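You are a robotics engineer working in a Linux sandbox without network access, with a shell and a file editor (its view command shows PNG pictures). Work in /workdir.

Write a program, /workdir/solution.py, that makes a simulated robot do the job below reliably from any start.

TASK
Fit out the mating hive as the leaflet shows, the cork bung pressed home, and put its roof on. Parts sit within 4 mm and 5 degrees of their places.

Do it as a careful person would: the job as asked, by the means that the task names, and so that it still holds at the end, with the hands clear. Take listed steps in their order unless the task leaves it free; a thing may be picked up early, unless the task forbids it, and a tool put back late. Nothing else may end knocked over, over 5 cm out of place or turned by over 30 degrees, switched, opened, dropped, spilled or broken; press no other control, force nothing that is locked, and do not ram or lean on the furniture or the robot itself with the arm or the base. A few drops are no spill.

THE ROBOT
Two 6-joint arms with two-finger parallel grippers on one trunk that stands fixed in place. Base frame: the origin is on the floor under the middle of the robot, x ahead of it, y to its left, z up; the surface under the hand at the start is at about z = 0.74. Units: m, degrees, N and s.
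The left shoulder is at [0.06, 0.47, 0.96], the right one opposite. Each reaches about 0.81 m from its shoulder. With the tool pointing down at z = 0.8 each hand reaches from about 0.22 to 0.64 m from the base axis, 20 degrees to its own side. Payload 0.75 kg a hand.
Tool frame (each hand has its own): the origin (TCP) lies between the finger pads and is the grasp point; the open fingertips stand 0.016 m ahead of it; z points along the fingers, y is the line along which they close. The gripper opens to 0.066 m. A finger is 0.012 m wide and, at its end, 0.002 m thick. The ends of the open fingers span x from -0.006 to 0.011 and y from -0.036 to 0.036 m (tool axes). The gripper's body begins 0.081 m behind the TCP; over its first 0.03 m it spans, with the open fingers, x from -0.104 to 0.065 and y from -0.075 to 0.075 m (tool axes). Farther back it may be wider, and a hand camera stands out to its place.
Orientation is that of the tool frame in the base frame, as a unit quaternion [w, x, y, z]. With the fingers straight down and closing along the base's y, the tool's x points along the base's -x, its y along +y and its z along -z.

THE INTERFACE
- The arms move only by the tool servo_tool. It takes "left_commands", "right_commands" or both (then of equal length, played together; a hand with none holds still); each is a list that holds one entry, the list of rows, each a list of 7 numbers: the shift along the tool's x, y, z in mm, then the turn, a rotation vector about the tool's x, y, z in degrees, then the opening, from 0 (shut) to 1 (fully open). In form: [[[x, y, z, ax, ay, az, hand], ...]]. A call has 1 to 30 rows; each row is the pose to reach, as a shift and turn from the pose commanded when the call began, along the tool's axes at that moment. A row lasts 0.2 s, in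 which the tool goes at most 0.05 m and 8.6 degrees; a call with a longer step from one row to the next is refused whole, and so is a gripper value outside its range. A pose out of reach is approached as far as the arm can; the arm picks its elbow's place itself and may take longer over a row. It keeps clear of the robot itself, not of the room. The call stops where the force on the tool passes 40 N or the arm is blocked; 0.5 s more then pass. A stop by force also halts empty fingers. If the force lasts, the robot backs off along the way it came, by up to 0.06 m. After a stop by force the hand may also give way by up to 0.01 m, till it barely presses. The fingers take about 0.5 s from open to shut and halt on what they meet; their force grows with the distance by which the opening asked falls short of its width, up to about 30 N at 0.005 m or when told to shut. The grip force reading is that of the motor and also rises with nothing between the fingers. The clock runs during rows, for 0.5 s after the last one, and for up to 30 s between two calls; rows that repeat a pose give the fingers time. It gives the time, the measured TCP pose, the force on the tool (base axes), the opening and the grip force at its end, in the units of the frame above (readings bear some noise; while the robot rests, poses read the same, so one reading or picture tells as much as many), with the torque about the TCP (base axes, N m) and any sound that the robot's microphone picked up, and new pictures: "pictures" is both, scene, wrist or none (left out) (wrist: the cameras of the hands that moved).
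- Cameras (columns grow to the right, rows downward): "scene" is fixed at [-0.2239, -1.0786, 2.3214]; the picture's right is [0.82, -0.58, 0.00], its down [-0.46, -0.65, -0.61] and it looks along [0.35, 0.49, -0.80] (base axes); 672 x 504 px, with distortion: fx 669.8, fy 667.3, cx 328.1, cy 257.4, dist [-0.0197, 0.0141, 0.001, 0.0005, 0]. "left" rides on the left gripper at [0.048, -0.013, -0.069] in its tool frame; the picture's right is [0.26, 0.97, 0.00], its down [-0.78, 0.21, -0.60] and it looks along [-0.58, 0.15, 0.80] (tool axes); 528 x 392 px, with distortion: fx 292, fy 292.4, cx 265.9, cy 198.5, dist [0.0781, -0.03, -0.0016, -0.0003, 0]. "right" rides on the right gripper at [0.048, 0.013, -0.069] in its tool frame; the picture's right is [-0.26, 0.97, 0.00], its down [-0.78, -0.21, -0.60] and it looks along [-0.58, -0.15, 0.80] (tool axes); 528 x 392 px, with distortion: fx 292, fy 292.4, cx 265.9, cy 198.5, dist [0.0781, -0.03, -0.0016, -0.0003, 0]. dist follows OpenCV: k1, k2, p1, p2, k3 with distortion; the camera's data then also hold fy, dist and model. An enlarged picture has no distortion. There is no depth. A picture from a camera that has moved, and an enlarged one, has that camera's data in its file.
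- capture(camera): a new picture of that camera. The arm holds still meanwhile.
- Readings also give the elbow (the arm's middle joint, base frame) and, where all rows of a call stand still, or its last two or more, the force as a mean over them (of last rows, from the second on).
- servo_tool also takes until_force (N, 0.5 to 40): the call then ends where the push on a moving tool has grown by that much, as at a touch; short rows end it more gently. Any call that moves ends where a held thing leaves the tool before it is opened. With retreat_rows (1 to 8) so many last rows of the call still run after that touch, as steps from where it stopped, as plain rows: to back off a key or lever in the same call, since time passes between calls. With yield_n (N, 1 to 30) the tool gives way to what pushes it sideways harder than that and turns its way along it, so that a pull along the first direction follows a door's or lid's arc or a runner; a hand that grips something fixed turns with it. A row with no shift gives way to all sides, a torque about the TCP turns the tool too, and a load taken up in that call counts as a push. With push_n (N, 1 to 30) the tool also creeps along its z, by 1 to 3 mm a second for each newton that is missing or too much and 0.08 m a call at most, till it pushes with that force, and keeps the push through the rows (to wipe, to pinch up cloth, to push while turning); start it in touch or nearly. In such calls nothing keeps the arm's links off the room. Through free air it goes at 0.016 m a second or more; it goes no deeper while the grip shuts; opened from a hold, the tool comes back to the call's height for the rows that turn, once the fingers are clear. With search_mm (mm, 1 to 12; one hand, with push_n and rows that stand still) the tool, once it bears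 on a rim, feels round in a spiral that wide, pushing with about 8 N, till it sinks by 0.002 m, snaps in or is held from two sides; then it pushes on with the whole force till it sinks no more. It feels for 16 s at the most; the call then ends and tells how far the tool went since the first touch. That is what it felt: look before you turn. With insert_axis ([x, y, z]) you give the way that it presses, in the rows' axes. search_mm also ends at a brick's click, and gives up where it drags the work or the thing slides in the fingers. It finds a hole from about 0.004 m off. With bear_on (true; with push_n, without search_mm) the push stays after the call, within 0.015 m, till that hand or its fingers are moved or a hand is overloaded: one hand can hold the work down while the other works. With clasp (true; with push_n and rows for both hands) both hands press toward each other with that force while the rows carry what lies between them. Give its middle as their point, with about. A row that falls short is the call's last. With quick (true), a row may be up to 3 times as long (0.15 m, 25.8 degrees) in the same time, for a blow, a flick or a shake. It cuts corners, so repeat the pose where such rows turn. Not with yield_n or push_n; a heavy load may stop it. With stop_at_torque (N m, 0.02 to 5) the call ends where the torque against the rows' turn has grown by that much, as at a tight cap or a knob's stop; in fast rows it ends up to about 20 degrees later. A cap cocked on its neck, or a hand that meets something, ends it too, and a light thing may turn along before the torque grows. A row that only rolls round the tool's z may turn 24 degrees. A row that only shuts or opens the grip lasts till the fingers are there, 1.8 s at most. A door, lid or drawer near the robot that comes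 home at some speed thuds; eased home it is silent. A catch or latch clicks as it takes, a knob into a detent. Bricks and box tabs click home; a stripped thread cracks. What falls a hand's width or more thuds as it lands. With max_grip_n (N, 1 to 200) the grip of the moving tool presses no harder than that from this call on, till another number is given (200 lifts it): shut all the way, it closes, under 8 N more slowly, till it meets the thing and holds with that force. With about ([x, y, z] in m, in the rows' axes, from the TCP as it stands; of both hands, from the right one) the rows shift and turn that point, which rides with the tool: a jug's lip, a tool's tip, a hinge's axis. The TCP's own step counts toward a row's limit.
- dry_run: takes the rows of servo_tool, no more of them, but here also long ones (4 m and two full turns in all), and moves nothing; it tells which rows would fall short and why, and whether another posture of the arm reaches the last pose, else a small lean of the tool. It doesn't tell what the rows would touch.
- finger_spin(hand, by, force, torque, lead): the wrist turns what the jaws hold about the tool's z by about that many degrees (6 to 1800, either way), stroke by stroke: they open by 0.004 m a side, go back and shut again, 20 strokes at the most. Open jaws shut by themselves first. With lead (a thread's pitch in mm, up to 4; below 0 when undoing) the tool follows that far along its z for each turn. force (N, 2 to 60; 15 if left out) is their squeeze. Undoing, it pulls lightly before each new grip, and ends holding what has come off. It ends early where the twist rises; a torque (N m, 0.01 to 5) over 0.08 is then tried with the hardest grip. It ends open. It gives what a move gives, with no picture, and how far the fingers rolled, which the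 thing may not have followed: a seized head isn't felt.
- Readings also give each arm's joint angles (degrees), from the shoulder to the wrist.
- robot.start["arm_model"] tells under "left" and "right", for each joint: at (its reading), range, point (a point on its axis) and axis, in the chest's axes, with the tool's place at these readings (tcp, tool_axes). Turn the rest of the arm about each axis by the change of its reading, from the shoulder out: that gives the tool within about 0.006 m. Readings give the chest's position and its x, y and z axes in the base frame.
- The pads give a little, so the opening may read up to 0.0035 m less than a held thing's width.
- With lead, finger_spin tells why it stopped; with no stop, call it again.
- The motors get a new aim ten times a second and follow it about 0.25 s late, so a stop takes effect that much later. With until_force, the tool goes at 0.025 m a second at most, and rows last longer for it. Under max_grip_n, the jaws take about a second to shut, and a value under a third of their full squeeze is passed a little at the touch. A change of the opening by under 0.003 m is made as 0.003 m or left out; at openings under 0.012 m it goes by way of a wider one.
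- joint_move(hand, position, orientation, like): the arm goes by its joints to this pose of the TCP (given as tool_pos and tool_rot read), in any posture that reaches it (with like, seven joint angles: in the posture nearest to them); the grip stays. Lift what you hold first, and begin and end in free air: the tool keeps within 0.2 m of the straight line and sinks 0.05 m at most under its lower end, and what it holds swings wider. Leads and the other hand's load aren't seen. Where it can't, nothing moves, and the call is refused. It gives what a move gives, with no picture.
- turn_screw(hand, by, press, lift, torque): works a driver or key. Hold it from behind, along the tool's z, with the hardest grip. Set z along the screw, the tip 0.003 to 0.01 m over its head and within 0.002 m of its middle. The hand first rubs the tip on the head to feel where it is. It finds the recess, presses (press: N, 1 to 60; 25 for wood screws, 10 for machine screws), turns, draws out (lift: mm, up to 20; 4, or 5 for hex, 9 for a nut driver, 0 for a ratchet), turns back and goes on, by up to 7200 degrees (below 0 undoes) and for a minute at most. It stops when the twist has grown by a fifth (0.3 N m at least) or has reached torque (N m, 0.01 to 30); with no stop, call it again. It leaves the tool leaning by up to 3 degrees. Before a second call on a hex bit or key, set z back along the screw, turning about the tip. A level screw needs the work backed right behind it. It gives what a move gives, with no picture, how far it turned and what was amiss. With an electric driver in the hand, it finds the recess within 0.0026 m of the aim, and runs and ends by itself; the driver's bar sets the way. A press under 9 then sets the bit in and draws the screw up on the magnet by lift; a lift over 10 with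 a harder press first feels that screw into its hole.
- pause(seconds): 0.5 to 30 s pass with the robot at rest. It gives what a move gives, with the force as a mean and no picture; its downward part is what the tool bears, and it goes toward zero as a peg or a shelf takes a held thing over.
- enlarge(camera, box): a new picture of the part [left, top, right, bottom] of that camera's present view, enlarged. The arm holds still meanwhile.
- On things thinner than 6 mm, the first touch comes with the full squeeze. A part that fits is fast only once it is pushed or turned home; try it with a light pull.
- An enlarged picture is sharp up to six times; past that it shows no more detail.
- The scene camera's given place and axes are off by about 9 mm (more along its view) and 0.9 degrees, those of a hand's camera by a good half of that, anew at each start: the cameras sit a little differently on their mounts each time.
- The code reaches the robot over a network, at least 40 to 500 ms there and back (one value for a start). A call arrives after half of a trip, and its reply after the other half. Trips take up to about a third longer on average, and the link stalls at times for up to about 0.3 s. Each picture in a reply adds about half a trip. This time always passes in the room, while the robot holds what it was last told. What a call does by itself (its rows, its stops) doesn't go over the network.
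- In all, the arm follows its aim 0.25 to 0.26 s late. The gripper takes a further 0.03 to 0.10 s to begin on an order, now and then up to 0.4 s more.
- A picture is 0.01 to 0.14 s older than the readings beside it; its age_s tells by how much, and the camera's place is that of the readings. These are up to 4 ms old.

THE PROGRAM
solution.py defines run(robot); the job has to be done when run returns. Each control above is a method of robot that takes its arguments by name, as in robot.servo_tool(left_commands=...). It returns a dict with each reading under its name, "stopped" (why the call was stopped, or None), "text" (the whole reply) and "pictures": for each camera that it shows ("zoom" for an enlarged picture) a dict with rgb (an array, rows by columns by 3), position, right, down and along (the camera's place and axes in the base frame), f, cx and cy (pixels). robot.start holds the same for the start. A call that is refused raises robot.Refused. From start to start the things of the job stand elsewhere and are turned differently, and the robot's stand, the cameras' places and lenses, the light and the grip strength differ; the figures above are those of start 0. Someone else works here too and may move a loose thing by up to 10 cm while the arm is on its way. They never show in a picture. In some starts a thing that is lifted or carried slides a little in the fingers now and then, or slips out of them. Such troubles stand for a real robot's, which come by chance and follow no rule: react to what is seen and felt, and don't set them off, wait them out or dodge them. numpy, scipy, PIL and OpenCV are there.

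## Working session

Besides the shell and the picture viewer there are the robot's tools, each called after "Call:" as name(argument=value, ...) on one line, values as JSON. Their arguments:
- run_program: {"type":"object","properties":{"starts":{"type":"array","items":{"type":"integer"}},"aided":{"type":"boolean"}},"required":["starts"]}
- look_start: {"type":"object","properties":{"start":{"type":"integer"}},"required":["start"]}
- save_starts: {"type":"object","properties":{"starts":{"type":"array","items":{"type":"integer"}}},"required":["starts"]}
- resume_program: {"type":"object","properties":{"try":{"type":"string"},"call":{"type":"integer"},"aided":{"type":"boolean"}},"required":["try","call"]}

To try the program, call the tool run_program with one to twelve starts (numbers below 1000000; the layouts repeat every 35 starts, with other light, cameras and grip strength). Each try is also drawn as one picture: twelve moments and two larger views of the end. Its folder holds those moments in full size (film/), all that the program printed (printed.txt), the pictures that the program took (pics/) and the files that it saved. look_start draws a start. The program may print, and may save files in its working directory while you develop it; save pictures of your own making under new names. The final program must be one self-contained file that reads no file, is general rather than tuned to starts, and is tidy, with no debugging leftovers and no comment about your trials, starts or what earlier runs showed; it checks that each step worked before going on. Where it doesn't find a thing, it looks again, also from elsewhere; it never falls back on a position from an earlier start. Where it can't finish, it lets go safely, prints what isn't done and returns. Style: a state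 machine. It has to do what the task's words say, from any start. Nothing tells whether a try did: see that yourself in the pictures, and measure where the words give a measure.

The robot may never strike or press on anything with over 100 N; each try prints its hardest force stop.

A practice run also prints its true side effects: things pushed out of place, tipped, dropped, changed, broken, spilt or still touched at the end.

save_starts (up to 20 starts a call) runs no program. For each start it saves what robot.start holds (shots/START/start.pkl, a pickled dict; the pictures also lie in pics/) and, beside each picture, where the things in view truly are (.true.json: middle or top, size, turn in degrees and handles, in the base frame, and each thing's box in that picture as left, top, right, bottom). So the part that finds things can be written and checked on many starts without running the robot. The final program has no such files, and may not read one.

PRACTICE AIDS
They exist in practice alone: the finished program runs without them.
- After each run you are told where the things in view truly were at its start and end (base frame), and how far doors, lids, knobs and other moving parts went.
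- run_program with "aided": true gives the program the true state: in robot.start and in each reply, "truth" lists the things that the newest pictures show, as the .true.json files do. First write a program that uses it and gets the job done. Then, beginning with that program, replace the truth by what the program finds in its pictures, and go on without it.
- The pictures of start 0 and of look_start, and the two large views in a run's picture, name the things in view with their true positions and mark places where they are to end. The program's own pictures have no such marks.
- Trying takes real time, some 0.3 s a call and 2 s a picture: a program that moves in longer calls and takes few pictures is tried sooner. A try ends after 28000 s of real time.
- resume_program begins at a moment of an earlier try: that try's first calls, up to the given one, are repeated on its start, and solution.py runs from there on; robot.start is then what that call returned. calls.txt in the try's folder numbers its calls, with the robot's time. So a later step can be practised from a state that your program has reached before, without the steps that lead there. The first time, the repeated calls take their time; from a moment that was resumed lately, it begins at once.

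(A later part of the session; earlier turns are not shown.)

```bash
cd /workdir; diff -ru /tmp/src_020 src -x __pycache__
```

```text
diff -ru -x __pycache__ /tmp/src_020/a_geometry.py src/a_geometry.py
--- /tmp/src_020/a_geometry.py	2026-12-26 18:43:12.426210932 +0000
+++ src/a_geometry.py	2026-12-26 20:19:02.547562341 +0000
@@ -8,6 +8,7 @@
 from collections import Counter, namedtuple
 from contextlib import suppress
 from functools import lru_cache
+from itertools import islice
 
 import cv2
 import numpy as np
diff -ru -x __pycache__ /tmp/src_020/b_parts.py src/b_parts.py
--- /tmp/src_020/b_parts.py	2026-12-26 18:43:12.426264947 +0000
+++ src/b_parts.py	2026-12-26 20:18:09.936106630 +0000
@@ -74,21 +74,25 @@
 def catalogue():
     leans = (-45, -35, -24, -12, 0, 12, 24, 35, 45)
     one_way = (0, 12, 24, 35, 45, 55)
+    few = (-45, -24, 0, 24, 45)
     bar = [grip for y in (0, -25, 25) for grip in grips((0, y, -4), 90, 15.8, leans, abs(y) / 40)]
+    bar += [grip._replace(tool=turn('y', 90) @ grip.tool) for grip in grips((5.6, 0, 6.9), 90, 11.2, (-30, 0, 30), 12)]    # lying flat
     walls = [(x, 63.5 * s, 0) for x in (-62, -28, 6, 48, 75) for s in (-1, 1)] + [(102 * s, y, 90) for y in (-35, 0, 35) for s in (-1, 1)]
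-    wall = [grip for x, y, heading in walls for grip in grips((x, y, 118), heading, 12, (-45, -24, 0, 24, 45))]
+    wall = [grip for x, y, heading in walls for grip in grips((x, y, 118), heading, 12, few)]
+    rail = [grip for x in (-50, 0, 50) for y in (-63.5, 63.5) for grip in grips((x, y, 118), 0, 12, few)]
     slots = [('stand', shift(x, 0, BAR_TOP), STAND_GATES) for x in STAND_SLOTS]
     plate = [(-22, 0), (22, 0), (24.9, 3), (24.9, 84), (-24.9, 84), (-24.9, 3)]
     return {
         'box': Kind(box_shape(), grips=wall),
-        'stand': Kind(stand_shape()),
+        'stand': Kind(stand_shape(), grips=rail),
         'block': Kind(Shape([(cuboid(-40, 40, -50, 50, 0, 4.5), 'wood'), (cuboid(-40, 40, 0, 50, 4.5, 35), 'wood'),
                              (cuboid(-40, 40, -42, -32.6, 4.5, 35), 'wood'), (cuboid(-40, 40, -27.4, -18, 4.5, 35), 'wood')],
-                            [(circle(8.4, 35, 0, 25), UP)])),
+                            [(circle(8.4, 35, 0, 25), UP)]),
+                      grips=grips((0, -30, 28), 0, 24, few) + grips((0, 25, 28), 0, 50, few)),
         'feeder': Kind(feeder_shape(), HALF_TURN,
                        grips((0, 0, 35), 0, 3.8, leans + (-55, 55)) + grips((0, 0, 33), 90, 54, leans + (-55, 55), 0.5), gates=(47.5,)),
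         'float': Kind(Shape([(lathe((21, 0), (22, 1), (22, 7), (21, 8)), 'wood'), (lathe((7, 8), (7, 34), (5, 36)), 'wood')]),
-                      ROUND, grips((0, 0, 26), 0, 14, one_way), gates=(40,)),
+                      ROUND, grips((0, 0, 26), 0, 14, one_way) + grips((0, 0, 4), 0, 44, (80, 100), 12, 90), gates=(40,)),
         'excluder': Kind(Shape([(cuboid(-7.9, 7.9, -64.3, 64.3, -11.2, 0), 'red'), (cuboid(-1.5, 1.5, -56, 56, -109, -11.2), 'steel')]),
                          HALF_TURN, bar, (), (110, 93.5, 18.5), slots),
         'frame': Kind(frame_shape(), HALF_TURN, bar, (), (107.5, 18.5), slots),
diff -ru -x __pycache__ /tmp/src_020/d_belief.py src/d_belief.py
--- /tmp/src_020/d_belief.py	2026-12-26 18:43:12.426311659 +0000
+++ src/d_belief.py	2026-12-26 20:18:09.936883338 +0000
@@ -105,6 +105,7 @@
         self.name, self.kind, self.shape = name, kind, kind.shape
         self.site = self.holder = None
         self.missed = False         # by the latest picture that should have shown it
+        self.lifted = False         # at some time, so that it may have fallen
         self.sightline = np.zeros(3)    # along which that picture was taken
 
     @property
diff -ru -x __pycache__ /tmp/src_020/f_cell.py src/f_cell.py
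--- /tmp/src_020/f_cell.py	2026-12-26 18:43:12.426360794 +0000
+++ src/f_cell.py	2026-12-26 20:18:09.940164098 +0000
@@ -20,6 +20,7 @@
         left.other, right.other = right, left
         self.things = [Thing(self.belief, name, kinds[name]) for name in ['box', 'stand', 'block'] + [step[0] for step in STEPS]]
         self.box, self.stand, self.block, *self.parts = self.things
+        self.vessels = self.things[:3]      # these are dragged, never lifted
         for thing, x in zip([thing for thing in self.parts if thing.name in ('excluder', 'frame')], STAND_SLOTS):
             thing.rest(Site(self.stand, shift(x, 0, BAR_TOP), STAND_GATES), 0.8)
         self.fitted, self.backs, self.room, self.corner = [], [570.0, 700.0], [], None
@@ -53,12 +54,15 @@
         name, base, local = STEPS[len(self.fitted)]
         things = [thing for thing in self.parts if thing.name == name and thing not in self.fitted]
         site = Site(next(thing for thing in self.things if thing.name == base), local, things[0].kind.gates)
-        return min(things, key=lambda thing: apart(thing.pose, site.pose)[0]), site
+        return min(things, key=lambda thing: (not thing.lifted, apart(thing.pose, site.pose)[0])), site
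 
     def on_bench(self):
         """The things that are known to stand on the bench itself."""
         return [thing for thing in self.things if thing.site and not thing.site.base]
 
+    def contents(self, base):
+        return [thing for thing in self.things if base in thing.bases]
+
     def bodies(self, *but):
         return [(thing.shape, thing.pose) for thing in self.things if thing.known and thing not in but]
 
diff -ru -x __pycache__ /tmp/src_020/g_plan.py src/g_plan.py
--- /tmp/src_020/g_plan.py	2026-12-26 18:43:12.426463168 +0000
+++ src/g_plan.py	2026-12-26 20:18:09.937313133 +0000
@@ -149,11 +149,53 @@
 
 
 class Stager:
-    """Decides whether the box stands where the remaining steps can be done, and else where to drag it."""
+    """Decides what has to be moved before a step: the box, to where the remaining steps can be done, or a thing in the way."""
     HOPELESS, WORTH = 200.0, 22.0
 
     def __init__(self, cell, planner):
-        self.cell, self.planner = cell, planner
+        self.cell, self.planner, self.homes = cell, planner, {}
+
+    def errand(self, thing, site):
+        """What to move next, for this thing to get to this site, and the sites to choose from."""
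+        room = thing.site and self.make_room(thing)
+        if room:
+            return room
+        urgent = self.planner.plan(thing, [site])[0] >= DEAR
+        better = self.better_place(urgent)
+        if better:
+            place, blockers = better
+            if not blockers:
+                return self.cell.box, [Site(None, place, ())]
+            if urgent or len(self.cell.fitted) > 2:
+                track = [(self.cell.box.shape, T) for T in self.track(place)]
+                return blockers[0], self.planner.free_spots(blockers[0], track)
+        return thing, [site]
+
+    def plan(self, thing, goals):
+        """The cost and the legs of moving a thing to one of these sites."""
+        return self.drag(thing, goals[0].pose) if thing in self.cell.vessels else self.planner.plan(thing, goals)
+
+    def taking(self, thing):
+        """The cost of taking a thing from where it is, for each arm and grip."""
+        return np.tile([grip.cost for grip in thing.kind.grips], 2) + self.planner.table(thing, thing.kind.grips, thing.whereabouts)
+
+    def make_room(self, thing):
+        """A neighbour that keeps the fingers from a thing, with a site close to its own place where it would not; or None."""
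+        cell, offers = self.cell, []
+        limit = min(self.taking(thing).min(), self.HOPELESS) - self.WORTH
+        for other in cell.on_bench() if limit > 0 else ():
+            near = clearance(apply(thing.pose, thing.shape.probes), 0.0, [(other.shape, other.pose)], 60.0) < 60
+            if near and other not in (thing, cell.box, *thing.bases):
+                here, ring = other.pose, apply(turn('z', np.arange(0, 360, 30)), (30, 0, 0))[:, 0]
+                places = shift(*ring.T) @ self.homes.setdefault(other, here)
+                probes = apply(places, other.shape.probes)
+                gaps = clearance(probes, 0.0, cell.room[2:] + cell.bodies(other, *cell.contents(other)), 20.0)
+                for k in np.flatnonzero((gaps > 1) & (probes[..., :2] > cell.corner).all((1, 2))):
+                    other.local = places[k]
+                    offers.append((self.taking(thing).min() + (20 - gaps[k]) / 4, other, [Site(None, places[k], ())]))
+                other.local = here
+        offers = sorted((offer for offer in offers if offer[0] < limit), key=lambda offer: offer[0])
+        return next(((other, goals) for _, other, goals in offers[:6] if self.plan(other, goals)[0] < DEAR), None)
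 
     def effort(self, place, urgent, ignored=(), limit=np.inf):
         """Roughly what the remaining steps cost with the box at this place, and with these things out of its way.
@@ -166,9 +208,7 @@
             thing.site = None
         while len(cell.fitted) < len(STEPS) and total < limit:
             thing, site = cell.task()
-            taking = np.tile([grip.cost for grip in thing.kind.grips], 2)
-            if thing not in ignored:
-                taking = taking + self.planner.table(thing, thing.kind.grips, thing.whereabouts)
+            taking = np.tile([grip.cost for grip in thing.kind.grips], 2) if thing in ignored else self.taking(thing)
             leaving = self.planner.table(thing, thing.kind.grips, site, taking=False)
             indirect = taking.min() + leaving.min() + Planner.REGRASP * (1 + 2 / max((leaving < DEAR).sum(), 1))
             if urgent and np.isfinite(indirect) and cell.fitted == fitted and thing not in ignored:
@@ -186,23 +226,21 @@
         here = self.cell.box.pose
         return here + np.linspace(0.15, 1, 8)[:, None, None] * (places - here)[..., None, :, :]
 
-    def drag(self, place):
-        """The cost and the legs of dragging the box to a place. A pull in line with its middle keeps it from turning."""
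-        box, grips, site = self.cell.box, self.cell.box.kind.grips, Site(None, place, ())
-        way = (inv(box.pose) @ place)[:2, 3]
+    def drag(self, thing, place):
+        """The cost and the legs of dragging a thing to a place. A pull in line with its middle keeps it from turning."""
+        grips, site, way = thing.kind.grips, Site(None, place, ()), (inv(thing.pose) @ place)[:2, 3]
         points = np.array([(grip.tool @ PINCH)[:2, 3] for grip in grips])
         along, across = np.array([way, way[::-1] * (1, -1)]) @ points.T / norm(way)
-        own = np.array([grip.cost for grip in grips]) + np.abs(across) / 20 + 3 * (along < 0)
-        bodies = self.cell.room + self.cell.bodies(box, *self.cell.fitted)
-        there = np.concatenate([self.planner.postures(arm, box, grips, site, bodies, False)[0] for arm in self.cell.arms])
-        cost = np.tile(own, 2) + self.planner.table(box, grips, box.whereabouts) + there
+        bodies = self.cell.room + self.cell.bodies(thing, *self.cell.contents(thing))
+        there = np.concatenate([self.planner.postures(arm, thing, grips, site, bodies, False)[0] for arm in self.cell.arms])
+        cost = np.tile(np.abs(across) / 20 + 3 * (along < 0), 2) + self.taking(thing) + there
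         arm, k = divmod(cost.argmin(), len(grips))
         return cost.min(), [Leg(self.cell.arms[arm], grips[k], site)] if np.isfinite(cost.min()) else None
 
     def better_place(self, urgent):
         """A place that is worth dragging the box to, with the small parts that lie in the way; or None."""
         cell, box = self.cell, self.cell.box
-        if np.isinf(self.planner.table(box, box.kind.grips, box.whereabouts).min()):
+        if np.isinf(self.taking(box).min()):
             return None
         best = self.effort(box.pose, urgent) - self.WORTH, None
         if best[0] < self.WORTH:
@@ -218,14 +256,13 @@
         for thing, gap in zip(loose, gaps):
             now = clearance(apply(box.pose, box.shape.probes), 0.0, [(thing.shape, thing.pose)], 30.0)
             gap[gap > now - 1] = 30
-            small = thing.shape.radius < 70 and thing.kind.grips
-            movable = small and self.planner.table(thing, thing.kind.grips, thing.whereabouts).min() < DEAR
+            movable = thing.shape.radius < 70 and thing in cell.parts and self.taking(thing).min() < DEAR
             price += np.where(gap > 12, (30 - gap) / 18, Planner.REGRASP if movable else np.inf)
         for tried in range(40):
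             k = price.argmin()
             if np.isfinite(price[k]) and (tried < 8 or best[0] > 3 * DEAR):
                 blockers = [thing for thing, gap in zip(loose, gaps) if gap[k] <= 12]
-                cost = self.drag(places[k])[0] / 2 + Planner.REGRASP * len(blockers)
+                cost = self.drag(box, places[k])[0] / 2 + Planner.REGRASP * len(blockers)
                 if cost < best[0]:
                     cost += self.effort(places[k], urgent, blockers, best[0] - cost)
                     best = min(best, (cost, (places[k], blockers)), key=lambda b: b[0])
diff -ru -x __pycache__ /tmp/src_020/h_find.py src/h_find.py
--- /tmp/src_020/h_find.py	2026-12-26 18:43:12.426440200 +0000
+++ src/h_find.py	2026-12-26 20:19:02.547379278 +0000
@@ -3,19 +3,20 @@
 # ---------------------------------------------------------------------------------------- finding
 
 class Chart:
-    """A picture redrawn as seen from straight above, for any height over the bench."""
+    """A picture redrawn as seen from straight above, for any height over the bench.
+
+    What is known already is left blank; in a deep chart, only at the heights to which it reaches."""
     RIM = 45
 
-    def __init__(self, view, camera, screens, area, step):
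-        self.view, self.step, self.levels, self.wood = view, step, {}, view.wood()
+    def __init__(self, view, camera, screens, area, step, deep=False):
+        self.view, self.step, self.deep, self.levels, self.wood = view, step, deep, {}, view.wood()
         self.x, self.y = np.meshgrid(*(np.arange(low - self.RIM * step, high + self.RIM * step, step) for low, high in area))
-        self.back, free = inv(camera), np.ones(view.rgb.shape[:2], np.uint8)
-        for shape, M in screens:
-            for corners, _ in shape.solids:
-                points = apply(M, corners)
-                if points[:, 2].max() > 20:
-                    cv2.fillConvexPoly(free, cv2.convexHull(np.clip(view.pixels(points), -9000, 9000).astype(np.int32)), 0)
-        self.free = cv2.erode(free, np.ones((5, 5), np.uint8), borderValue=0).astype(np.float32)
+        self.back, tops = inv(camera), np.zeros(view.rgb.shape[:2], np.float32)
+        solids = [apply(M, corners) for shape, M in screens for corners, _ in shape.solids]
+        for top, k in sorted((apply(camera, points)[:, 2].max() - BENCH, k) for k, points in enumerate(solids)):
+            if solids[k][:, 2].max() > 20:
+                cv2.fillConvexPoly(tops, cv2.convexHull(np.clip(view.pixels(solids[k]), -9000, 9000).astype(np.int32)), max(top, 1))
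+        self.tops = cv2.dilate(tops, np.ones((5, 5), np.uint8), borderType=cv2.BORDER_CONSTANT, borderValue=9000)
         self.rgb = cv2.GaussianBlur(view.rgb.astype(np.float32), (0, 0), 0.35 * step * view.focal / (camera[2, 3] - BENCH))
 
     def moved(self, camera):
@@ -26,7 +27,7 @@
         """For one height: where the view is free, the edginess in a direction (0 to 7), or the likeness to a paint."""
         if height not in self.levels:
             uv = self.view.pixels(apply(self.back, np.dstack([self.x, self.y, np.full(self.x.shape, BENCH + height)])))
-            flat, free = View(View.read(self.rgb, uv)), View.read(self.free, uv)
+            flat, free = View(View.read(self.rgb, uv)), View.read(np.float32(self.tops <= self.deep * height), uv)
             flat.faint = 0.02
             self.levels[height] = {'free': free, 'tint': flat.tones - self.wood, **{k: free * b for k, b in enumerate(flat.bins())}}
         level = self.levels[height]
@@ -44,9 +45,11 @@
             free += self.layer(height, 'free')[v:v + rows, u:u + columns]
         return total / np.maximum(free, 0.7 * len(points))
 
-    def candidates(self, shape, rest, span):
-        """The merits and poses of the likeliest places of a shape that lies on the bench at a heading within the span."""
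-        T = on_bench(shape, rest, 0, 0, 0)
+    def candidates(self, shape, rest, folds, floor=0):
+        """The merits and poses of the likeliest places of a shape that lies, turned as in rest, this high over the bench.
+
+        Standing upright, the shape repeats itself so many times in a full turn."""
+        T, folds = on_bench(shape, rest, 0, 0, 0), folds if abs(rest[2, 2]) > 0.99 else 1
         eyes = apply(inv(T), [(0, 0, 9000), (3000, 0, 9000), (-3000, 0, 9000), (0, 3000, 9000), (0, -3000, 9000)])
         index = shape.showing(eyes[0])
         outside = (shape.points + shape.n1 + shape.n2)[index]
@@ -54,20 +57,21 @@
         index = index[~covered & (np.abs(shape.tangents[index] @ T[2, :3]) < 0.75)]
         run, spots = np.cumsum(shape.lengths[index]), shape.spots()
         index = index[np.searchsorted(run, np.linspace(0, run[-1], 60, endpoint=False))]
-        headings, merits = np.arange(0, span, np.degrees(3 * self.step / shape.radius)), []
+        headings, merits = np.arange(0, 360 / folds if folds < 3 else 1, np.degrees(3 * self.step / shape.radius)), []
         for heading in headings:
-            T = on_bench(shape, rest, 0, 0, heading)
+            T = shift(z=floor) @ on_bench(shape, rest, 0, 0, heading)
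             tangents = shape.tangents[index] @ T[:3, :3].T
             directions = np.round(np.arctan2(tangents[:, 0], -tangents[:, 1]) * 8 / np.pi).astype(int) % 8
             merits.append(self.mean(apply(T, shape.points[index]), directions)
                           + 0.3 * sum(self.mean(apply(T, points), [paint] * len(points)) for paint, points in spots.items()))
         best, facing = np.max(merits, 0), np.argmax(merits, 0)
         x, y = (a[self.RIM:-self.RIM, self.RIM:-self.RIM] for a in (self.x, self.y))
-        return [(best.flat[k], on_bench(shape, rest, x.flat[k], y.flat[k], headings[facing.flat[k]])) for k in peaks(best, 6)]
+        return [(best.flat[k], shift(z=floor) @ on_bench(shape, rest, x.flat[k], y.flat[k], headings[facing.flat[k]])) for k in peaks(best, 6)]
 
 
 class Finder:
     """Finds things whose places are not known, in pictures from above."""
+    FLOORS = 4, 42, 82, 128     # about the heights of the bench, the roof, the feeder's shelf and the tops of box and stand
     BENCH_AREA = (240, 800), (-850, 680)
     STATIONS = (-620, 400, 130, -370, -120)
     ROUNDS = ((520, 440, 0, 0), (400, 340, 25, 0.02), (620, 380, -25, 0.04),   # x, distance, heading, lenience
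@@ -83,7 +87,7 @@
 
     def wanted(self):
         """The missing things that the job cannot do without."""
-        return [thing for thing in self.missing() if thing is not self.cell.block]
+        return [thing for thing in self.missing() if thing not in (self.cell.block, self.cell.stand) or self.cell.contents(thing)]
 
     def assembly(self, thing):
         """The shape of a thing together with what rests in it."""
@@ -108,11 +112,9 @@
     def spot(self, name, chart, thing, lenience):
         """Search a chart for a thing, and enlarge the best candidate. Tell whether the thing is there."""
         shape, camera, needed = self.assembly(thing), self.eyes.cameras[name], self.SURE.get(thing.name, 0.5) - lenience
-        candidates = []
-        for rest in thing.kind.rests + thing.kind.falls:
-            folds = len(thing.kind.symmetry) if abs(rest[2, 2]) > 0.99 else 1
-            candidates += chart.candidates(shape, rest, 360 / folds if folds < 3 else 1)
-        tries = [chart.moved(camera.pose) @ T for merit, T in sorted(candidates, key=lambda c: -c[0]) if merit > 0.33]
+        candidates = [each for rest in thing.kind.rests + thing.kind.falls for each in chart.candidates(shape, rest, len(thing.kind.symmetry))]
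+        least = 0.2 if shape is self.cell.stand.shape else 0.33     # the bare stand is wood on wood
+        tries = [chart.moved(camera.pose) @ T for merit, T in sorted(candidates, key=lambda c: -c[0]) if merit > least]
         tries = [T for T in tries if clearance(apply(T, shape.middle), 0.0, self.cell.bodies()) > 3][:4]
         if thing.shape.radius > 70 and len(thing.kind.symmetry) == 1:
             tries += [T @ turn('z', 180) for T in tries[:2]]
@@ -129,6 +131,33 @@
                 return True
         return False
 
+    def support(self, thing, T):
+        """How far a thing at T is from the nearest of the bench and the other things, and the site that it then has."""
+        probes = apply(T, thing.shape.probes)
+        gap, base = min(((clearance(probes, 0.0, [(other.shape, other.pose)]), other) for other in self.cell.things if other.known),
+                        key=lambda each: each[0], default=(np.inf, None))
+        site = Site(None, settled(thing, T), ())
+        if gap < 5:
+            site = Site(base, inv(base.pose) @ T, (max(OVERHEAD - 15 - probes[:, 2].min(), 20),))
+        return min(gap, probes[:, 2].min() - BENCH), site
+
+    def rummage(self, name, view, thing, lenience):
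+        """Search round the place where a thing was lost: it may have fallen, and lie any way on or in anything."""
+        shape, camera, needed = thing.shape, self.eyes.cameras[name], self.SURE.get(thing.name, 0.5) - lenience
+        area = [(middle - 150, middle + 150) for middle in apply(thing.pose, shape.middle)[0, :2]]
+        chart, folds = Chart(view, camera.pose, self.eyes.screens(name), area, max(1.8, shape.radius / 30), True), len(thing.kind.symmetry)
+        rests = [turn('x', tilt) @ turn('z', side) for tilt in (15, 30, 50, 70, 90, 120) for side in range(0, 360 // folds, 30)]
+        candidates = [each for rest in [EYE4] + rests for floor in self.FLOORS for each in chart.candidates(shape, rest, folds, floor)]
+        tries = (T for _, T in sorted(candidates, key=lambda c: -c[0]) if abs(self.support(thing, T)[0]) < 14)
+        matches = [self.try_at(name, view, shape, T, 7) for T in islice(tries, 40)]
+        matches = [(merit, match) for merit, match in matches if match and abs(self.support(thing, camera.pose @ match.pose)[0]) < 6]
+        _, match = max(matches, key=lambda each: each[0], default=(0, None))
+        if match and match.score > needed - 0.08:
+            _, match = self.try_at(name, self.eyes.shoot(name, apply(match.pose, shape.corners), 15), shape, camera.pose @ match.pose, 3)
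+            if match and match.score > needed:
+                thing.rest(self.support(thing, camera.pose @ match.pose)[1], 60)
+                self.eyes.accept(name, thing, shape, match)
+
     def scan(self, name, x, y, reach, lenience):
         """Take a picture; follow the big things in it or give them up, and search this part of it for the missing ones."""
         view, camera, charts, absent = self.eyes.shoot(name), self.eyes.cameras[name], {}, set()
@@ -137,6 +166,9 @@
                 in_view = view.shows(apply(thing.seen_from(camera)[0], thing.shape.probes)).mean() > 0.55
                 if in_view and self.eyes.follow(name, view, thing) is False:
                     thing.forget()
+        for thing in self.missing():
+            if thing.lifted and norm(thing.pose[:2, 3] - (x, y)) < reach / 2:
+                self.rummage(name, view, thing, lenience)
         area = [np.clip((middle - reach, middle + reach), *limits) for middle, limits in zip((x, y), self.BENCH_AREA)]
         for thing in self.missing():
             step = 4.0 if thing.shape.radius > 100 else 1.8
@@ -202,9 +234,7 @@
 
 def settled(thing, T):
     """The pose nearest to T in which the thing lies on the bench."""
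-    up = min((rest[2, :3] for rest in thing.kind.rests + thing.kind.falls), key=lambda up: norm(up - T[2, :3]))
-    if abs(up[2]) < 0.99:
-        up = T[2, :3]
+    up = UP if T[2, 2] > 0.96 else T[2, :3]
     axis = np.cross(T[:3, :3] @ up, UP)
     rotation = pose(rotation=Rotation.from_rotvec(axis).as_matrix() @ T[:3, :3])
     return on_bench(thing.shape, rotation, *apply(T, thing.shape.middle)[0, :2], 0)
diff -ru -x __pycache__ /tmp/src_020/j_job.py src/j_job.py
--- /tmp/src_020/j_job.py	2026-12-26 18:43:12.426405276 +0000
+++ src/j_job.py	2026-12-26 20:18:09.937762536 +0000
@@ -50,7 +50,7 @@
         return self.survey
 
     def choose(self):
-        """Tick off a step that is done and take up the next, or first get the box to where the steps can be done."""
+        """Tick off a step that is done and take up the next, or first move what has to be moved for it."""
         cell = self.cell
         if self.failure or len(cell.fitted) == len(STEPS):
             return self.finish
@@ -64,21 +64,13 @@
             self.planner.tried.clear()
             self.attempts = self.setbacks = 0
             return self.choose
-        self.goals, self.haunts = [site], []
-        urgent = self.planner.plan(self.thing, self.goals)[0] >= DEAR
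-        better = self.stager.better_place(urgent)
-        if better:
-            place, blockers = better
-            if not blockers:
-                self.thing, self.goals = cell.box, [Site(None, place, ())]
-            elif urgent or len(cell.fitted) > 2:
-                track = [(cell.box.shape, T) for T in self.stager.track(place)]
-                self.thing, self.goals = blockers[0], self.planner.free_spots(blockers[0], track)
+        self.haunts = []
+        self.thing, self.goals = self.stager.errand(self.thing, site)
         return self.plan
 
     def plan(self):
         thing = self.thing
-        self.legs = (self.stager.drag(self.goals[0].pose) if thing is self.cell.box else self.planner.plan(thing, self.goals))[1]
+        self.legs = self.stager.plan(thing, self.goals)[1]
         if thing.holder:
             return self.carry if self.legs else self.shelve
         return self.reach if self.legs else self.give_up(f'no way to move the {thing.name}')
@@ -128,13 +120,13 @@
         if not arm.has(arm.grip):
             arm.set_jaws(opening)
             raise Lost(thing)
-        return self.drag if thing is self.cell.box else self.lift
+        return self.drag if thing in self.cell.vessels else self.lift
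 
     def lift(self):
         thing, arm = self.thing, self.legs[0].arm
         giver, origin, T = thing.holder, thing.whereabouts, arm.tool.pose
         thing.hold(arm, arm.grip)
-        arm.held, arm.snapped, self.pressed = thing, False, False
+        arm.held, arm.snapped, thing.lifted, self.pressed = thing, False, True, False
         if giver:
             giver.held = None
             giver.set_jaws(giver.grip.width + 2 * ROOM)
@@ -267,7 +259,7 @@
         thing, arm = self.thing, self.thing.holder
         arm.set_jaws(arm.grip.width + 2 * SLACK + 1)
         arm.held = None
-        thing.rest(self.site, 4 if thing is self.cell.box else 2.5)
+        thing.rest(self.site, 4 if thing in self.cell.vessels else 2.5)
         T = arm.tool.pose
         arm.glide(shift(z=15) @ T, 6, free=False)
         arm.glide(shift(z=HOVER) @ T)
@@ -289,7 +281,7 @@
         """Draw the hands back from whatever they were doing, and go on from what is known."""
         for arm in self.cell.arms:
             thing = arm.held
-            if thing is self.cell.box:
+            if thing in self.cell.vessels:
                 arm.set_jaws(arm.grip.width + 2 * ROOM)
                 arm.held = None
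                 thing.rest(Site(None, settled(thing, thing.pose), ()), 4)
```

```bash
cd /workdir; cat src/h_find.py; cat src/j_job.py
```

```text
# ---------------------------------------------------------------------------------------- finding

class Chart:
    """A picture redrawn as seen from straight above, for any height over the bench.

    What is known already is left blank; in a deep chart, only at the heights to which it reaches."""
    RIM = 45

    def __init__(self, view, camera, screens, area, step, deep=False):
        self.view, self.step, self.deep, self.levels, self.wood = view, step, deep, {}, view.wood()
        self.x, self.y = np.meshgrid(*(np.arange(low - self.RIM * step, high + self.RIM * step, step) for low, high in area))
        self.back, tops = inv(camera), np.zeros(view.rgb.shape[:2], np.float32)
        solids = [apply(M, corners) for shape, M in screens for corners, _ in shape.solids]
        for top, k in sorted((apply(camera, points)[:, 2].max() - BENCH, k) for k, points in enumerate(solids)):
            if solids[k][:, 2].max() > 20:
                cv2.fillConvexPoly(tops, cv2.convexHull(np.clip(view.pixels(solids[k]), -9000, 9000).astype(np.int32)), max(top, 1))
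        self.tops = cv2.dilate(tops, np.ones((5, 5), np.uint8), borderType=cv2.BORDER_CONSTANT, borderValue=9000)
        self.rgb = cv2.GaussianBlur(view.rgb.astype(np.float32), (0, 0), 0.35 * step * view.focal / (camera[2, 3] - BENCH))

    def moved(self, camera):
        """What takes a pose in the chart to where it is, now that the camera is believed to be here."""
        return camera @ self.back

    def layer(self, height, key):
        """For one height: where the view is free, the edginess in a direction (0 to 7), or the likeness to a paint."""
        if height not in self.levels:
            uv = self.view.pixels(apply(self.back, np.dstack([self.x, self.y, np.full(self.x.shape, BENCH + height)])))
            flat, free = View(View.read(self.rgb, uv)), View.read(np.float32(self.tops <= self.deep * height), uv)
            flat.faint = 0.02
            self.levels[height] = {'free': free, 'tint': flat.tones - self.wood, **{k: free * b for k, b in enumerate(flat.bins())}}
        level = self.levels[height]
        if key not in level:
            level[key] = level['free'] * likeness(level['tint'], key)
        return level[key]

    def mean(self, points, keys):
        """The mean of these layers at the points, for every shift of the points over the chart."""
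        rows, columns = np.array(self.x.shape) - 2 * self.RIM
        total, free = np.zeros((2, rows, columns), np.float32)
        heights = np.round((points[:, 2] - BENCH) / (4 * self.step)) * 4 * self.step
        for (u, v), height, key in zip(np.round(points[:, :2] / self.step).astype(int) + self.RIM, heights, keys):
            total += self.layer(height, key)[v:v + rows, u:u + columns]
            free += self.layer(height, 'free')[v:v + rows, u:u + columns]
        return total / np.maximum(free, 0.7 * len(points))

    def candidates(self, shape, rest, folds, floor=0):
        """The merits and poses of the likeliest places of a shape that lies, turned as in rest, this high over the bench.

        Standing upright, the shape repeats itself so many times in a full turn."""
        T, folds = on_bench(shape, rest, 0, 0, 0), folds if abs(rest[2, 2]) > 0.99 else 1
        eyes = apply(inv(T), [(0, 0, 9000), (3000, 0, 9000), (-3000, 0, 9000), (0, 3000, 9000), (0, -3000, 9000)])
        index = shape.showing(eyes[0])
        outside = (shape.points + shape.n1 + shape.n2)[index]
        covered = np.any([shape.hides(outside, eye) for eye in eyes[1:]], 0)
        index = index[~covered & (np.abs(shape.tangents[index] @ T[2, :3]) < 0.75)]
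        run, spots = np.cumsum(shape.lengths[index]), shape.spots()
        index = index[np.searchsorted(run, np.linspace(0, run[-1], 60, endpoint=False))]
        headings, merits = np.arange(0, 360 / folds if folds < 3 else 1, np.degrees(3 * self.step / shape.radius)), []
        for heading in headings:
            T = shift(z=floor) @ on_bench(shape, rest, 0, 0, heading)
            tangents = shape.tangents[index] @ T[:3, :3].T
            directions = np.round(np.arctan2(tangents[:, 0], -tangents[:, 1]) * 8 / np.pi).astype(int) % 8
            merits.append(self.mean(apply(T, shape.points[index]), directions)
                          + 0.3 * sum(self.mean(apply(T, points), [paint] * len(points)) for paint, points in spots.items()))
        best, facing = np.max(merits, 0), np.argmax(merits, 0)
        x, y = (a[self.RIM:-self.RIM, self.RIM:-self.RIM] for a in (self.x, self.y))
        return [(best.flat[k], shift(z=floor) @ on_bench(shape, rest, x.flat[k], y.flat[k], headings[facing.flat[k]])) for k in peaks(best, 6)]


class Finder:
    """Finds things whose places are not known, in pictures from above."""
    FLOORS = 4, 42, 82, 128     # about the heights of the bench, the roof, the feeder's shelf and the tops of box and stand
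    BENCH_AREA = (240, 800), (-850, 680)
    STATIONS = (-620, 400, 130, -370, -120)
    ROUNDS = ((520, 440, 0, 0), (400, 340, 25, 0.02), (620, 380, -25, 0.04),   # x, distance, heading, lenience
              (460, 400, -30, 0.04), (660, 340, 25, 0.06), (340, 360, -10, 0.06))
    SURE = {'box': 0.53, 'stand': 0.53, 'roof': 0.64, 'crown board': 0.58, 'block': 0.56, 'slide': 0.54, 'cork': 0.46}

    def __init__(self, cell, eyes):
        self.cell, self.eyes = cell, eyes

    def missing(self):
        """The things that are not known and stand in nothing else, the largest first."""
        return sorted((thing for thing in self.cell.things if not (thing.site or thing.holder)), key=lambda thing: -thing.shape.radius)

    def wanted(self):
        """The missing things that the job cannot do without."""
        return [thing for thing in self.missing() if thing not in (self.cell.block, self.cell.stand) or self.cell.contents(thing)]

    def assembly(self, thing):
        """The shape of a thing together with what rests in it."""
        inside = [part for part in self.cell.things if part.parent is thing]
        solids = [(apply(part.local, corners), paint) for part in inside for corners, paint in part.shape.solids]
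        return Shape(thing.shape.solids + solids, thing.shape.marks, 4) if inside else thing.shape

    def try_at(self, name, view, shape, T, size):
        """The match of a shape near a pose, if it is well in view and of the right colour; and first its merit."""
        M, screens = inv(self.eyes.cameras[name].pose) @ T, self.eyes.screens(name)
        covariance = spread_in(inv(T) @ shift(*apply(T, shape.middle)[0]), size * np.array([1, 1, 1.5]), size * np.array([0.8, 0.8, 1]))
        match = view.match(shape, M, covariance, screens)
        if match:
            share = len(view.samples(shape, match.pose, screens)) / len(shape.showing(inv(match.pose)[:3, 3]))
            spots = {paint: apply(match.pose, points) for paint, points in shape.spots().items()}
            spots = {paint: points[~hidden(points, np.zeros(3), screens)] for paint, points in spots.items()}
            colours = [view.painted(points, paint) if len(points) else 0 for paint, points in spots.items()]
            if share > (0.55 if shape.radius > 60 else 0.75) and max(colours) > 0.1:
                return match.score + 0.2 * sum(colours), match
        return 0, None

    def spot(self, name, chart, thing, lenience):
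        """Search a chart for a thing, and enlarge the best candidate. Tell whether the thing is there."""
        shape, camera, needed = self.assembly(thing), self.eyes.cameras[name], self.SURE.get(thing.name, 0.5) - lenience
        candidates = [each for rest in thing.kind.rests + thing.kind.falls for each in chart.candidates(shape, rest, len(thing.kind.symmetry))]
        least = 0.2 if shape is self.cell.stand.shape else 0.33     # the bare stand is wood on wood
        tries = [chart.moved(camera.pose) @ T for merit, T in sorted(candidates, key=lambda c: -c[0]) if merit > least]
        tries = [T for T in tries if clearance(apply(T, shape.middle), 0.0, self.cell.bodies()) > 3][:4]
        if thing.shape.radius > 70 and len(thing.kind.symmetry) == 1:
            tries += [T @ turn('z', 180) for T in tries[:2]]
        _, match = max((self.try_at(name, chart.view, shape, T, chart.step + 1) for T in tries), key=lambda t: t[0], default=(0, None))
        if match and match.score > needed - 0.08:
            view = self.eyes.shoot(name, apply(match.pose, shape.corners), 15)
            tries = [(camera.pose @ match.pose, 1.5)] + [(T, 3) for T in lookalikes(thing, camera.pose @ match.pose)]
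            _, match = max((self.try_at(name, view, shape, *each) for each in tries), key=lambda t: t[0])
            if match and match.score > needed:
                thing.rest(Site(None, settled(thing, camera.pose @ match.pose), ()), 60)
                self.eyes.accept(name, thing, shape, match)
                if thing is self.cell.stand:
                    self.sort_bars(name, view)
                return True
        return False

    def support(self, thing, T):
        """How far a thing at T is from the nearest of the bench and the other things, and the site that it then has."""
        probes = apply(T, thing.shape.probes)
        gap, base = min(((clearance(probes, 0.0, [(other.shape, other.pose)]), other) for other in self.cell.things if other.known),
                        key=lambda each: each[0], default=(np.inf, None))
        site = Site(None, settled(thing, T), ())
        if gap < 5:
            site = Site(base, inv(base.pose) @ T, (max(OVERHEAD - 15 - probes[:, 2].min(), 20),))
        return min(gap, probes[:, 2].min() - BENCH), site

    def rummage(self, name, view, thing, lenience):
        """Search round the place where a thing was lost: it may have fallen, and lie any way on or in anything."""
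        shape, camera, needed = thing.shape, self.eyes.cameras[name], self.SURE.get(thing.name, 0.5) - lenience
        area = [(middle - 150, middle + 150) for middle in apply(thing.pose, shape.middle)[0, :2]]
        chart, folds = Chart(view, camera.pose, self.eyes.screens(name), area, max(1.8, shape.radius / 30), True), len(thing.kind.symmetry)
        rests = [turn('x', tilt) @ turn('z', side) for tilt in (15, 30, 50, 70, 90, 120) for side in range(0, 360 // folds, 30)]
        candidates = [each for rest in [EYE4] + rests for floor in self.FLOORS for each in chart.candidates(shape, rest, folds, floor)]
        tries = (T for _, T in sorted(candidates, key=lambda c: -c[0]) if abs(self.support(thing, T)[0]) < 14)
        matches = [self.try_at(name, view, shape, T, 7) for T in islice(tries, 40)]
        matches = [(merit, match) for merit, match in matches if match and abs(self.support(thing, camera.pose @ match.pose)[0]) < 6]
        _, match = max(matches, key=lambda each: each[0], default=(0, None))
        if match and match.score > needed - 0.08:
            _, match = self.try_at(name, self.eyes.shoot(name, apply(match.pose, shape.corners), 15), shape, camera.pose @ match.pose, 3)
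            if match and match.score > needed:
                thing.rest(self.support(thing, camera.pose @ match.pose)[1], 60)
                self.eyes.accept(name, thing, shape, match)

    def scan(self, name, x, y, reach, lenience):
        """Take a picture; follow the big things in it or give them up, and search this part of it for the missing ones."""
        view, camera, charts, absent = self.eyes.shoot(name), self.eyes.cameras[name], {}, set()
        for thing in self.cell.on_bench():
            if thing.shape.radius > 60 and thing.vagueness(camera) < 15:
                in_view = view.shows(apply(thing.seen_from(camera)[0], thing.shape.probes)).mean() > 0.55
                if in_view and self.eyes.follow(name, view, thing) is False:
                    thing.forget()
        for thing in self.missing():
            if thing.lifted and norm(thing.pose[:2, 3] - (x, y)) < reach / 2:
                self.rummage(name, view, thing, lenience)
        area = [np.clip((middle - reach, middle + reach), *limits) for middle, limits in zip((x, y), self.BENCH_AREA)]
        for thing in self.missing():
            step = 4.0 if thing.shape.radius > 100 else 1.8
            if step not in charts:
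                charts[step] = Chart(view, camera.pose, self.eyes.screens(name), area, step)
            if thing.name not in absent and not self.spot(name, charts[step], thing, lenience):
                absent.add(thing.name)
        self.cell.bound_room()

    def look_down(self, x, y, distance, heading, lenience):
        arm = self.cell.arms[int(y < 0)]
        arm = arm.other if arm.held else arm
        self.eyes.overlook(arm, np.array([x, y, BENCH]), distance, heading)
        if not arm.calibrated:
            self.eyes.calibrate(arm)
        self.scan(arm.side, x, y, 0.7 * distance, lenience)

    def search(self, near=None):
        """Look for the missing things, first near this point, then all over the bench and from other sides."""
        views = [(x, y, *rest) for x, *rest in self.ROUNDS for y in self.STATIONS]
        nearby = [] if near is None else [(*near[:2], *rest) for _, *rest in self.ROUNDS[:2]]
        for k, view in enumerate(nearby + views):
            if self.wanted() or self.missing() and k < (len(nearby) or len(views) / 2):
                with suppress(Stuck):
                    self.look_down(*view)

    def sort_bars(self, name, view):
        """Tell the excluder from the frames beside it in the stand by its red bar."""
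        hanging = [thing for thing in self.cell.parts if thing.parent is self.cell.stand]
        if len(hanging) == len(STAND_SLOTS):
            back, bar = inv(self.eyes.cameras[name].pose), np.c_[np.zeros(9), np.arange(-40, 41, 10), np.zeros(9)]
            sites = sorted((thing.site for thing in hanging), key=lambda site: -view.painted(apply(back @ site.pose, bar), 'red'))
            for thing, site in zip(hanging, sites):
                thing.rest(site, 0.8)

    def survey(self):
        """Find everything. The stand, with the excluder and the frames in it, gets a second look from straight above."""
        stand = self.cell.stand
        self.search()
        if stand.known:
            stand.forget()
            self.search(stand.pose[:3, 3])

    def agreed(self):
        """Whether the cameras of both hands see the box where it is believed to be."""
        box = self.cell.box
        for arm in self.cell.arms if box.known else ():
            with suppress(Stuck):
                self.eyes.overlook(arm, apply(box.pose, box.shape.middle)[0], 400)
                if self.eyes.look(arm.side, box) is False:
                    return False
        return True


def lookalikes(thing, T):
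    """The other ways in which a flat thing may lie at the same spot: on its other face, or end for end."""
    if len(thing.kind.rests) == 1 or len(thing.kind.symmetry) > 1:
        return []
    (x, y, _), heading = apply(T, thing.shape.middle)[0], np.degrees(np.arctan2(T[1, 0], T[0, 0]))
< truncated lines 231-285 >
...elf.cell.park(arm)
        for arm in self.cell.arms:
            arm.unlearn()
        for thing in self.cell.on_bench():
            thing.forget()
        return self.survey

    def choose(self):
        """Tick off a step that is done and take up the next, or first move what has to be moved for it."""
        cell = self.cell
        if self.failure or len(cell.fitted) == len(STEPS):
            return self.finish
        if self.setbacks >= self.SETBACKS:
            return self.start_over
        if self.finder.wanted():
            return self.give_up('not found: ' + ', '.join(thing.name for thing in self.finder.wanted()))
        self.thing, site = cell.task()
        if seated(self.thing, site) and (self.pressed or self.thing.name != 'cork'):
            cell.fitted.append(self.thing)
            self.planner.tried.clear()
            self.attempts = self.setbacks = 0
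            return self.choose
        self.haunts = []
        self.thing, self.goals = self.stager.errand(self.thing, site)
        return self.plan

    def plan(self):
        thing = self.thing
        self.legs = self.stager.plan(thing, self.goals)[1]
        if thing.holder:
            return self.carry if self.legs else self.shelve
        return self.reach if self.legs else self.give_up(f'no way to move the {thing.name}')

    def shelve(self):
        """Put what is in the hand down somewhere; if it can't be set down properly, then just as it is held."""
        thing, planner = self.thing, self.planner
        self.goals = planner.berths(thing) + planner.free_spots(thing)
        self.legs = planner.plan(thing, self.goals)[1]
        if not self.legs:
            self.goals = planner.free_spots(thing, rests=[pose(rotation=thing.pose[:3, :3])])
            self.legs = planner.plan(thing, self.goals)[1]
        if not self.legs:
            self.failure = self.failure or f'no place to put the {thing.name} down'
        return self.carry if self.legs else self.let_go

    # -- taking

    def reach(self):
        thing, (arm, grip, _) = self.thing, self.legs[0]
        bodies = self.cell.room + self.cell.bodies(thing) + (arm.other.bodies() if thing.holder else [])
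        cost = self.planner.postures(arm, thing, [grip], thing.whereabouts, bodies, True)[:, 0]
        arm.grip = grip._replace(tool=thing.kind.symmetry[cost.argmin()] @ grip.tool)
        expected = thing.pose @ arm.grip.tool
        hover = shift(z=HOVER) @ expected
        self.cell.travel(arm, hover, self.cell.widest_opening(arm, hover, grip.width))
        if not self.eyes.look(arm.side, thing, *thing.bases[::-1]) or thing.bases and thing.bases[-1].missed:
            raise Lost(thing)
        distance, angle = apart(expected, thing.pose @ arm.grip.tool)
        return self.grasp if distance < 12 and angle < 8 or thing.holder else self.plan

    def grasp(self):
        thing, arm = self.thing, self.legs[0].arm
        self.planner.shun(arm, self.legs[0].grip.tool)
        self.attempts += 1
        if self.attempts > self.LEGS and not self.failure:
            return self.give_up(f'the {thing.name} does not get to its place')
        opening = self.cell.widest_opening(arm, thing.pose @ arm.grip.tool, arm.grip.width, arm.grip.width + 28)
        arm.glide(shift(z=22) @ thing.pose @ arm.grip.tool, jaws=opening)
        if self.eyes.look(arm.side, thing) is False:
            raise Lost(thing)
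        T = thing.pose @ arm.grip.tool
        arm.settle(shift(z=22) @ T, 1.5)
        arm.glide(T, 8)
        arm.settle(T, 0.9, 4)
        arm.set_jaws(0)
        if not arm.has(arm.grip):
            arm.set_jaws(opening)
            raise Lost(thing)
        return self.drag if thing in self.cell.vessels else self.lift

    def lift(self):
        thing, arm = self.thing, self.legs[0].arm
        giver, origin, T = thing.holder, thing.whereabouts, arm.tool.pose
        thing.hold(arm, arm.grip)
        arm.held, arm.snapped, thing.lifted, self.pressed = thing, False, True, False
        if giver:
            giver.held = None
            giver.set_jaws(giver.grip.width + 2 * ROOM)
            giver.glide(shift(z=HOVER) @ giver.tool.pose)
        else:
            self.haunts = [origin]
            arm.glide(shift(z=12) @ T, 6, free=False)
            arm.glide(shift(z=max(origin.rise, HOVER)) @ T)
        self.check_hold(arm)
        distance, angle = apart(inv(thing.local) @ PINCH, arm.grip.tool @ PINCH)
        return self.carry if distance < 4 and angle < 5 else self.plan

    def check_hold(self, arm):
        if not arm.has(arm.grip) or self.eyes.look(arm.side, arm.held) is False:
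            raise Lost(arm.held)

    def drag(self):
        arm, grip, self.site = self.legs[0]
        self.thing.hold(arm, arm.grip)
        arm.held = self.thing
        arm.glide(self.tool_at(0), 10, free=False)
        self.site = Site(None, settled(self.thing, self.thing.pose), ())
        return self.release

    # -- bringing

    def tool_at(self, height, nudge=(0, 0)):
        """The tool's pose with the held thing this high over its site. Over its rails, the slide keeps off the wall."""
        aside = -5 * (self.thing.name == 'slide' and self.site.base is self.cell.box and height > self.site.gates[-1] + 5)
        return shift(z=height) @ self.site.pose @ shift(*nudge) @ shift(y=aside) @ inv(self.thing.local)

    def carry(self):
        thing, (arm, grip, site) = self.thing, self.legs[0]
        if site.gates is None:
            self.cell.travel(arm, site.pose @ grip.tool)
            thing.loosen(thing.play(1))
            self.check_hold(arm)
            self.legs.pop(0)
            return self.reach
        bodies = self.cell.room + self.cell.bodies(thing)
        cost = self.planner.postures(arm, thing, [present_grip(thing)], site, bodies, False)[:, 0]
        if np.isinf(cost.min()):
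            raise Stuck(f'the {thing.name} cannot be put down as it is held')
        self.site = site._replace(local=site.local @ thing.kind.symmetry[cost.argmin()])
        self.cell.travel(arm, self.tool_at(site.rise + 5))
        thing.loosen(thing.play(1))
        self.haunts = [self.site] + self.haunts[-1:]
        if site.gates:
            poses = [shift(z=gate + 3) @ self.site.pose for gate in site.gates]
            _, T = self.eyes.vantage(arm.other, thing, poses, arm.bodies(arm.solve(self.tool_at(0))))
            if T is not None:
                self.cell.travel(arm.other, T)
        return self.insert

    def watch(self, arm):
        """Look at the held thing and its site from both hands."""
        bases, seen, missed = self.site.bases[::-1], [], []
        for side in (arm.other.side, arm.side):
            seen.append(self.eyes.look(side, self.thing, *bases))
            missed.append(bases and bases[0].missed)
        if not arm.has(arm.grip) or not any(seen):
            raise Lost(self.thing)
        if all(missed):
            raise Lost(bases[0])

    def align(self, arm, height, nudge):
        for _ in range(4):
            arm.settle(self.tool_at(height, nudge), 1.5, 2)
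            self.watch(arm)
            error = arm.miss(self.tool_at(height, nudge))
            arm.settle(self.tool_at(height, nudge))
            if error < 2.5:
                return

    def height(self):
        return height_over(self.thing, self.site)

    def lower(self, arm, height, nudge=(0, 0)):
        """Go down to this height in stages, unless the thing is held up on the way."""
        start = self.height()
        for stage in np.linspace(start, height, 2 + int(max(start - height, 0) / 32))[1:]:
            arm.glide(self.tool_at(stage, nudge), 6, free=False)
            if self.height() > max(stage, 0) + 5:
                return

    def press(self, arm):
        """Press the cork in, then down on its head, and harder still if it has not been heard to snap home."""
        arm.push(12)
        arm.push(18)
        if not arm.snapped:
            arm.push(30)
        self.pressed = True

    def enter(self, arm, gate, below, nudge):
        """Try to take the thing through a gate and on down to the height below. Its own weight does the last bit."""
        self.align(arm, gate + 3.5, nudge)
        self.lower(arm, max(gate - 7, -1.5), nudge)
        if self.thing.name == 'cork' and self.height() < gate - 0.5:
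            self.press(arm)
        self.thing.loosen(self.thing.play(1))
        self.watch(arm)
        if self.height() > gate - 2.5:
            return False
        if below < gate - 9:
            self.lower(arm, below)
        return self.height() < (1.8 if self.thing.name == 'cork' else max(below + 5, 10))

    def pass_gate(self, arm, gate, below):
        """Try a gate at several spots, each time aiming off against the way the thing has strayed on its way down."""
        stray, middle = np.zeros(2), self.thing.shape.middle
        for nudge in self.NUDGES:
            if self.enter(arm, gate, below, nudge - stray):
                return
            off = (apply(inv(self.site.pose) @ self.thing.pose, middle)[0] - middle)[:2]
            stray = np.clip(stray + 0.4 * (off - nudge), -1.5, 1.5)
        raise Stuck(f'the {self.thing.name} does not go in')

    def insert(self):
        arm, gates = self.thing.holder, self.site.gates
        if not gates:
            self.watch(arm)
            arm.glide(self.tool_at(6))
            arm.settle(self.tool_at(6), 1.5, 3)
            self.lower(arm, -1.5)
        for gate, below in zip(gates, [gate + 6 for gate in gates[1:]] + [-1.5]):
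            self.pass_gate(arm, gate, below)
        return self.release

    def release(self):
        thing, arm = self.thing, self.thing.holder
        arm.set_jaws(arm.grip.width + 2 * SLACK + 1)
        arm.held = None
        thing.rest(self.site, 4 if thing in self.cell.vessels else 2.5)
        T = arm.tool.pose
        arm.glide(shift(z=15) @ T, 6, free=False)
        arm.glide(shift(z=HOVER) @ T)
        arm.set_jaws(self.cell.widest_opening(arm, arm.tool.pose, arm.grip.width))
        return self.verify

    def verify(self):
        """See where the thing has come to rest; from another side too if it does not show, or seems to sit badly."""
        thing, arm, site = self.thing, self.legs[0].arm, self.site
        seen = [self.eyes.look(side, thing, *site.bases[::-1]) for side in (arm.side, arm.other.side)[:1 + bool(site.gates)]]
        if not any(seen) or site.base and len(self.legs) == 1 and not seated(thing, site):
            if not self.eyes.inspect(thing) and not any(seen):
                raise Lost(thing)
        return self.plan if len(self.legs) > 1 else self.choose

    # -- troubles

    def recover(self):
        """Draw the hands back from whatever they were doing, and go on from what is known."""
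        for arm in self.cell.arms:
            thing = arm.held
            if thing in self.cell.vessels:
                arm.set_jaws(arm.grip.width + 2 * ROOM)
                arm.held = None
                thing.rest(Site(None, settled(thing, thing.pose), ()), 4)
            elif thing and not arm.has(arm.grip):
                arm.held = None
                thing.forget()
            if arm.tool.pose[2, 3] < BENCH + 200:
                with suppress(Stopped):
                    arm.glide(shift(z=HOVER) @ arm.tool.pose, 8, free=False)
        if self.troubles > self.TROUBLES and not self.failure:
            return self.give_up('too many troubles')
        if not self.thing:
            return self.survey
        for arm, grip, site in (self.legs or [])[:2]:
            self.planner.shun(arm, site.local @ arm.grip.tool if arm.held else grip.tool)
        if isinstance(self.trouble, Lost) or not self.thing.known:
            return self.seek
        return self.plan if self.thing.holder else self.choose

    def seek(self):
        """Find a lost thing: in the hand, where it last stood or was to go, or anywhere on the bench."""
        thing = self.trouble.args[0] if isinstance(self.trouble, Lost) else self.thing
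        near = thing.pose[:3, 3]
        for arm in self.cell.arms:
            arm.base.loosen(spread(2, 0.2))
        if thing.holder:
            thing.loosen(thing.play(6))
            self.eyes.inspect(thing)
            return self.plan
        for site in [thing.site] if thing.site else self.haunts:
            thing.rest(site, 3)
            if self.eyes.inspect(thing) and not (thing.bases and thing.bases[-1].missed):
                return self.plan if self.thing.holder else self.choose
        root = (thing.bases or [thing])[-1]
        lost = thing if root is not thing and self.eyes.inspect(root) else root
        if self.thing.holder:
            with suppress(Stuck):
                self.cell.stand_aside(self.thing.holder, near)
        lost.forget()
        self.finder.search(near)
        return self.plan if self.thing.holder and lost.known and not self.finder.wanted() else self.choose

    def give_up(self, reason):
        self.failure = self.failure or reason
        return self.shelve if self.thing and self.thing.holder else self.finish

    def let_go(self):
        """The last resort: lower what is held onto whatever is under it, and open the hand."""
        for arm in self.cell.arms:
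            if arm.held:
                ways = shift(z=-np.arange(0, 500, 2.0)) @ arm.tool.pose
                q = arm.solve(ways)
                free = np.isfinite(strain(q)) & (self.cell.gaps(arm, q, self.cell.obstacles(arm)) > 0)
                with suppress(Stopped, self.cell.robot.Refused):
                    arm.glide(ways[free.argmin()], 8, free=False)
                with suppress(Stopped, self.cell.robot.Refused):
                    arm.set_jaws(arm.grip.width + 2 * ROOM)
                    arm.glide(shift(z=HOVER) @ arm.tool.pose, 8, free=False)
        return self.report

    def finish(self):
        for arm in self.cell.arms:
            self.cell.park(arm)
        return self.report

    def report(self):
        left = [step[0] for step in STEPS[len(self.cell.fitted):]]
        print(f'Not done: {", ".join(left)} ({self.failure}).' if left else 'The hive is fitted out and roofed.')


def height_over(thing, site):
    """How far the corner of a thing that rides highest is over its place at the site."""
    return (apply(thing.pose, thing.shape.corners) - apply(site.pose, thing.shape.corners))[:, 2].max()


def seated(thing, site):
    """Whether a thing sits at the site well within the task's bounds, with no corner riding up on anything."""
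    site = min((site._replace(local=site.local @ S) for S in thing.kind.symmetry), key=lambda site: apart(site.pose, thing.pose)[1])
    distance, angle = apart(site.pose @ shift(*thing.shape.middle), thing.pose @ shift(*thing.shape.middle))
    if len(thing.kind.symmetry) > 2:
        angle = np.degrees(norm(site.pose[:3, 2] - thing.pose[:3, 2]))
    return thing.parent is site.base and distance < 3.3 and angle < 4 and height_over(thing, site) < 3


def run(robot):
    Job(robot).run()
```

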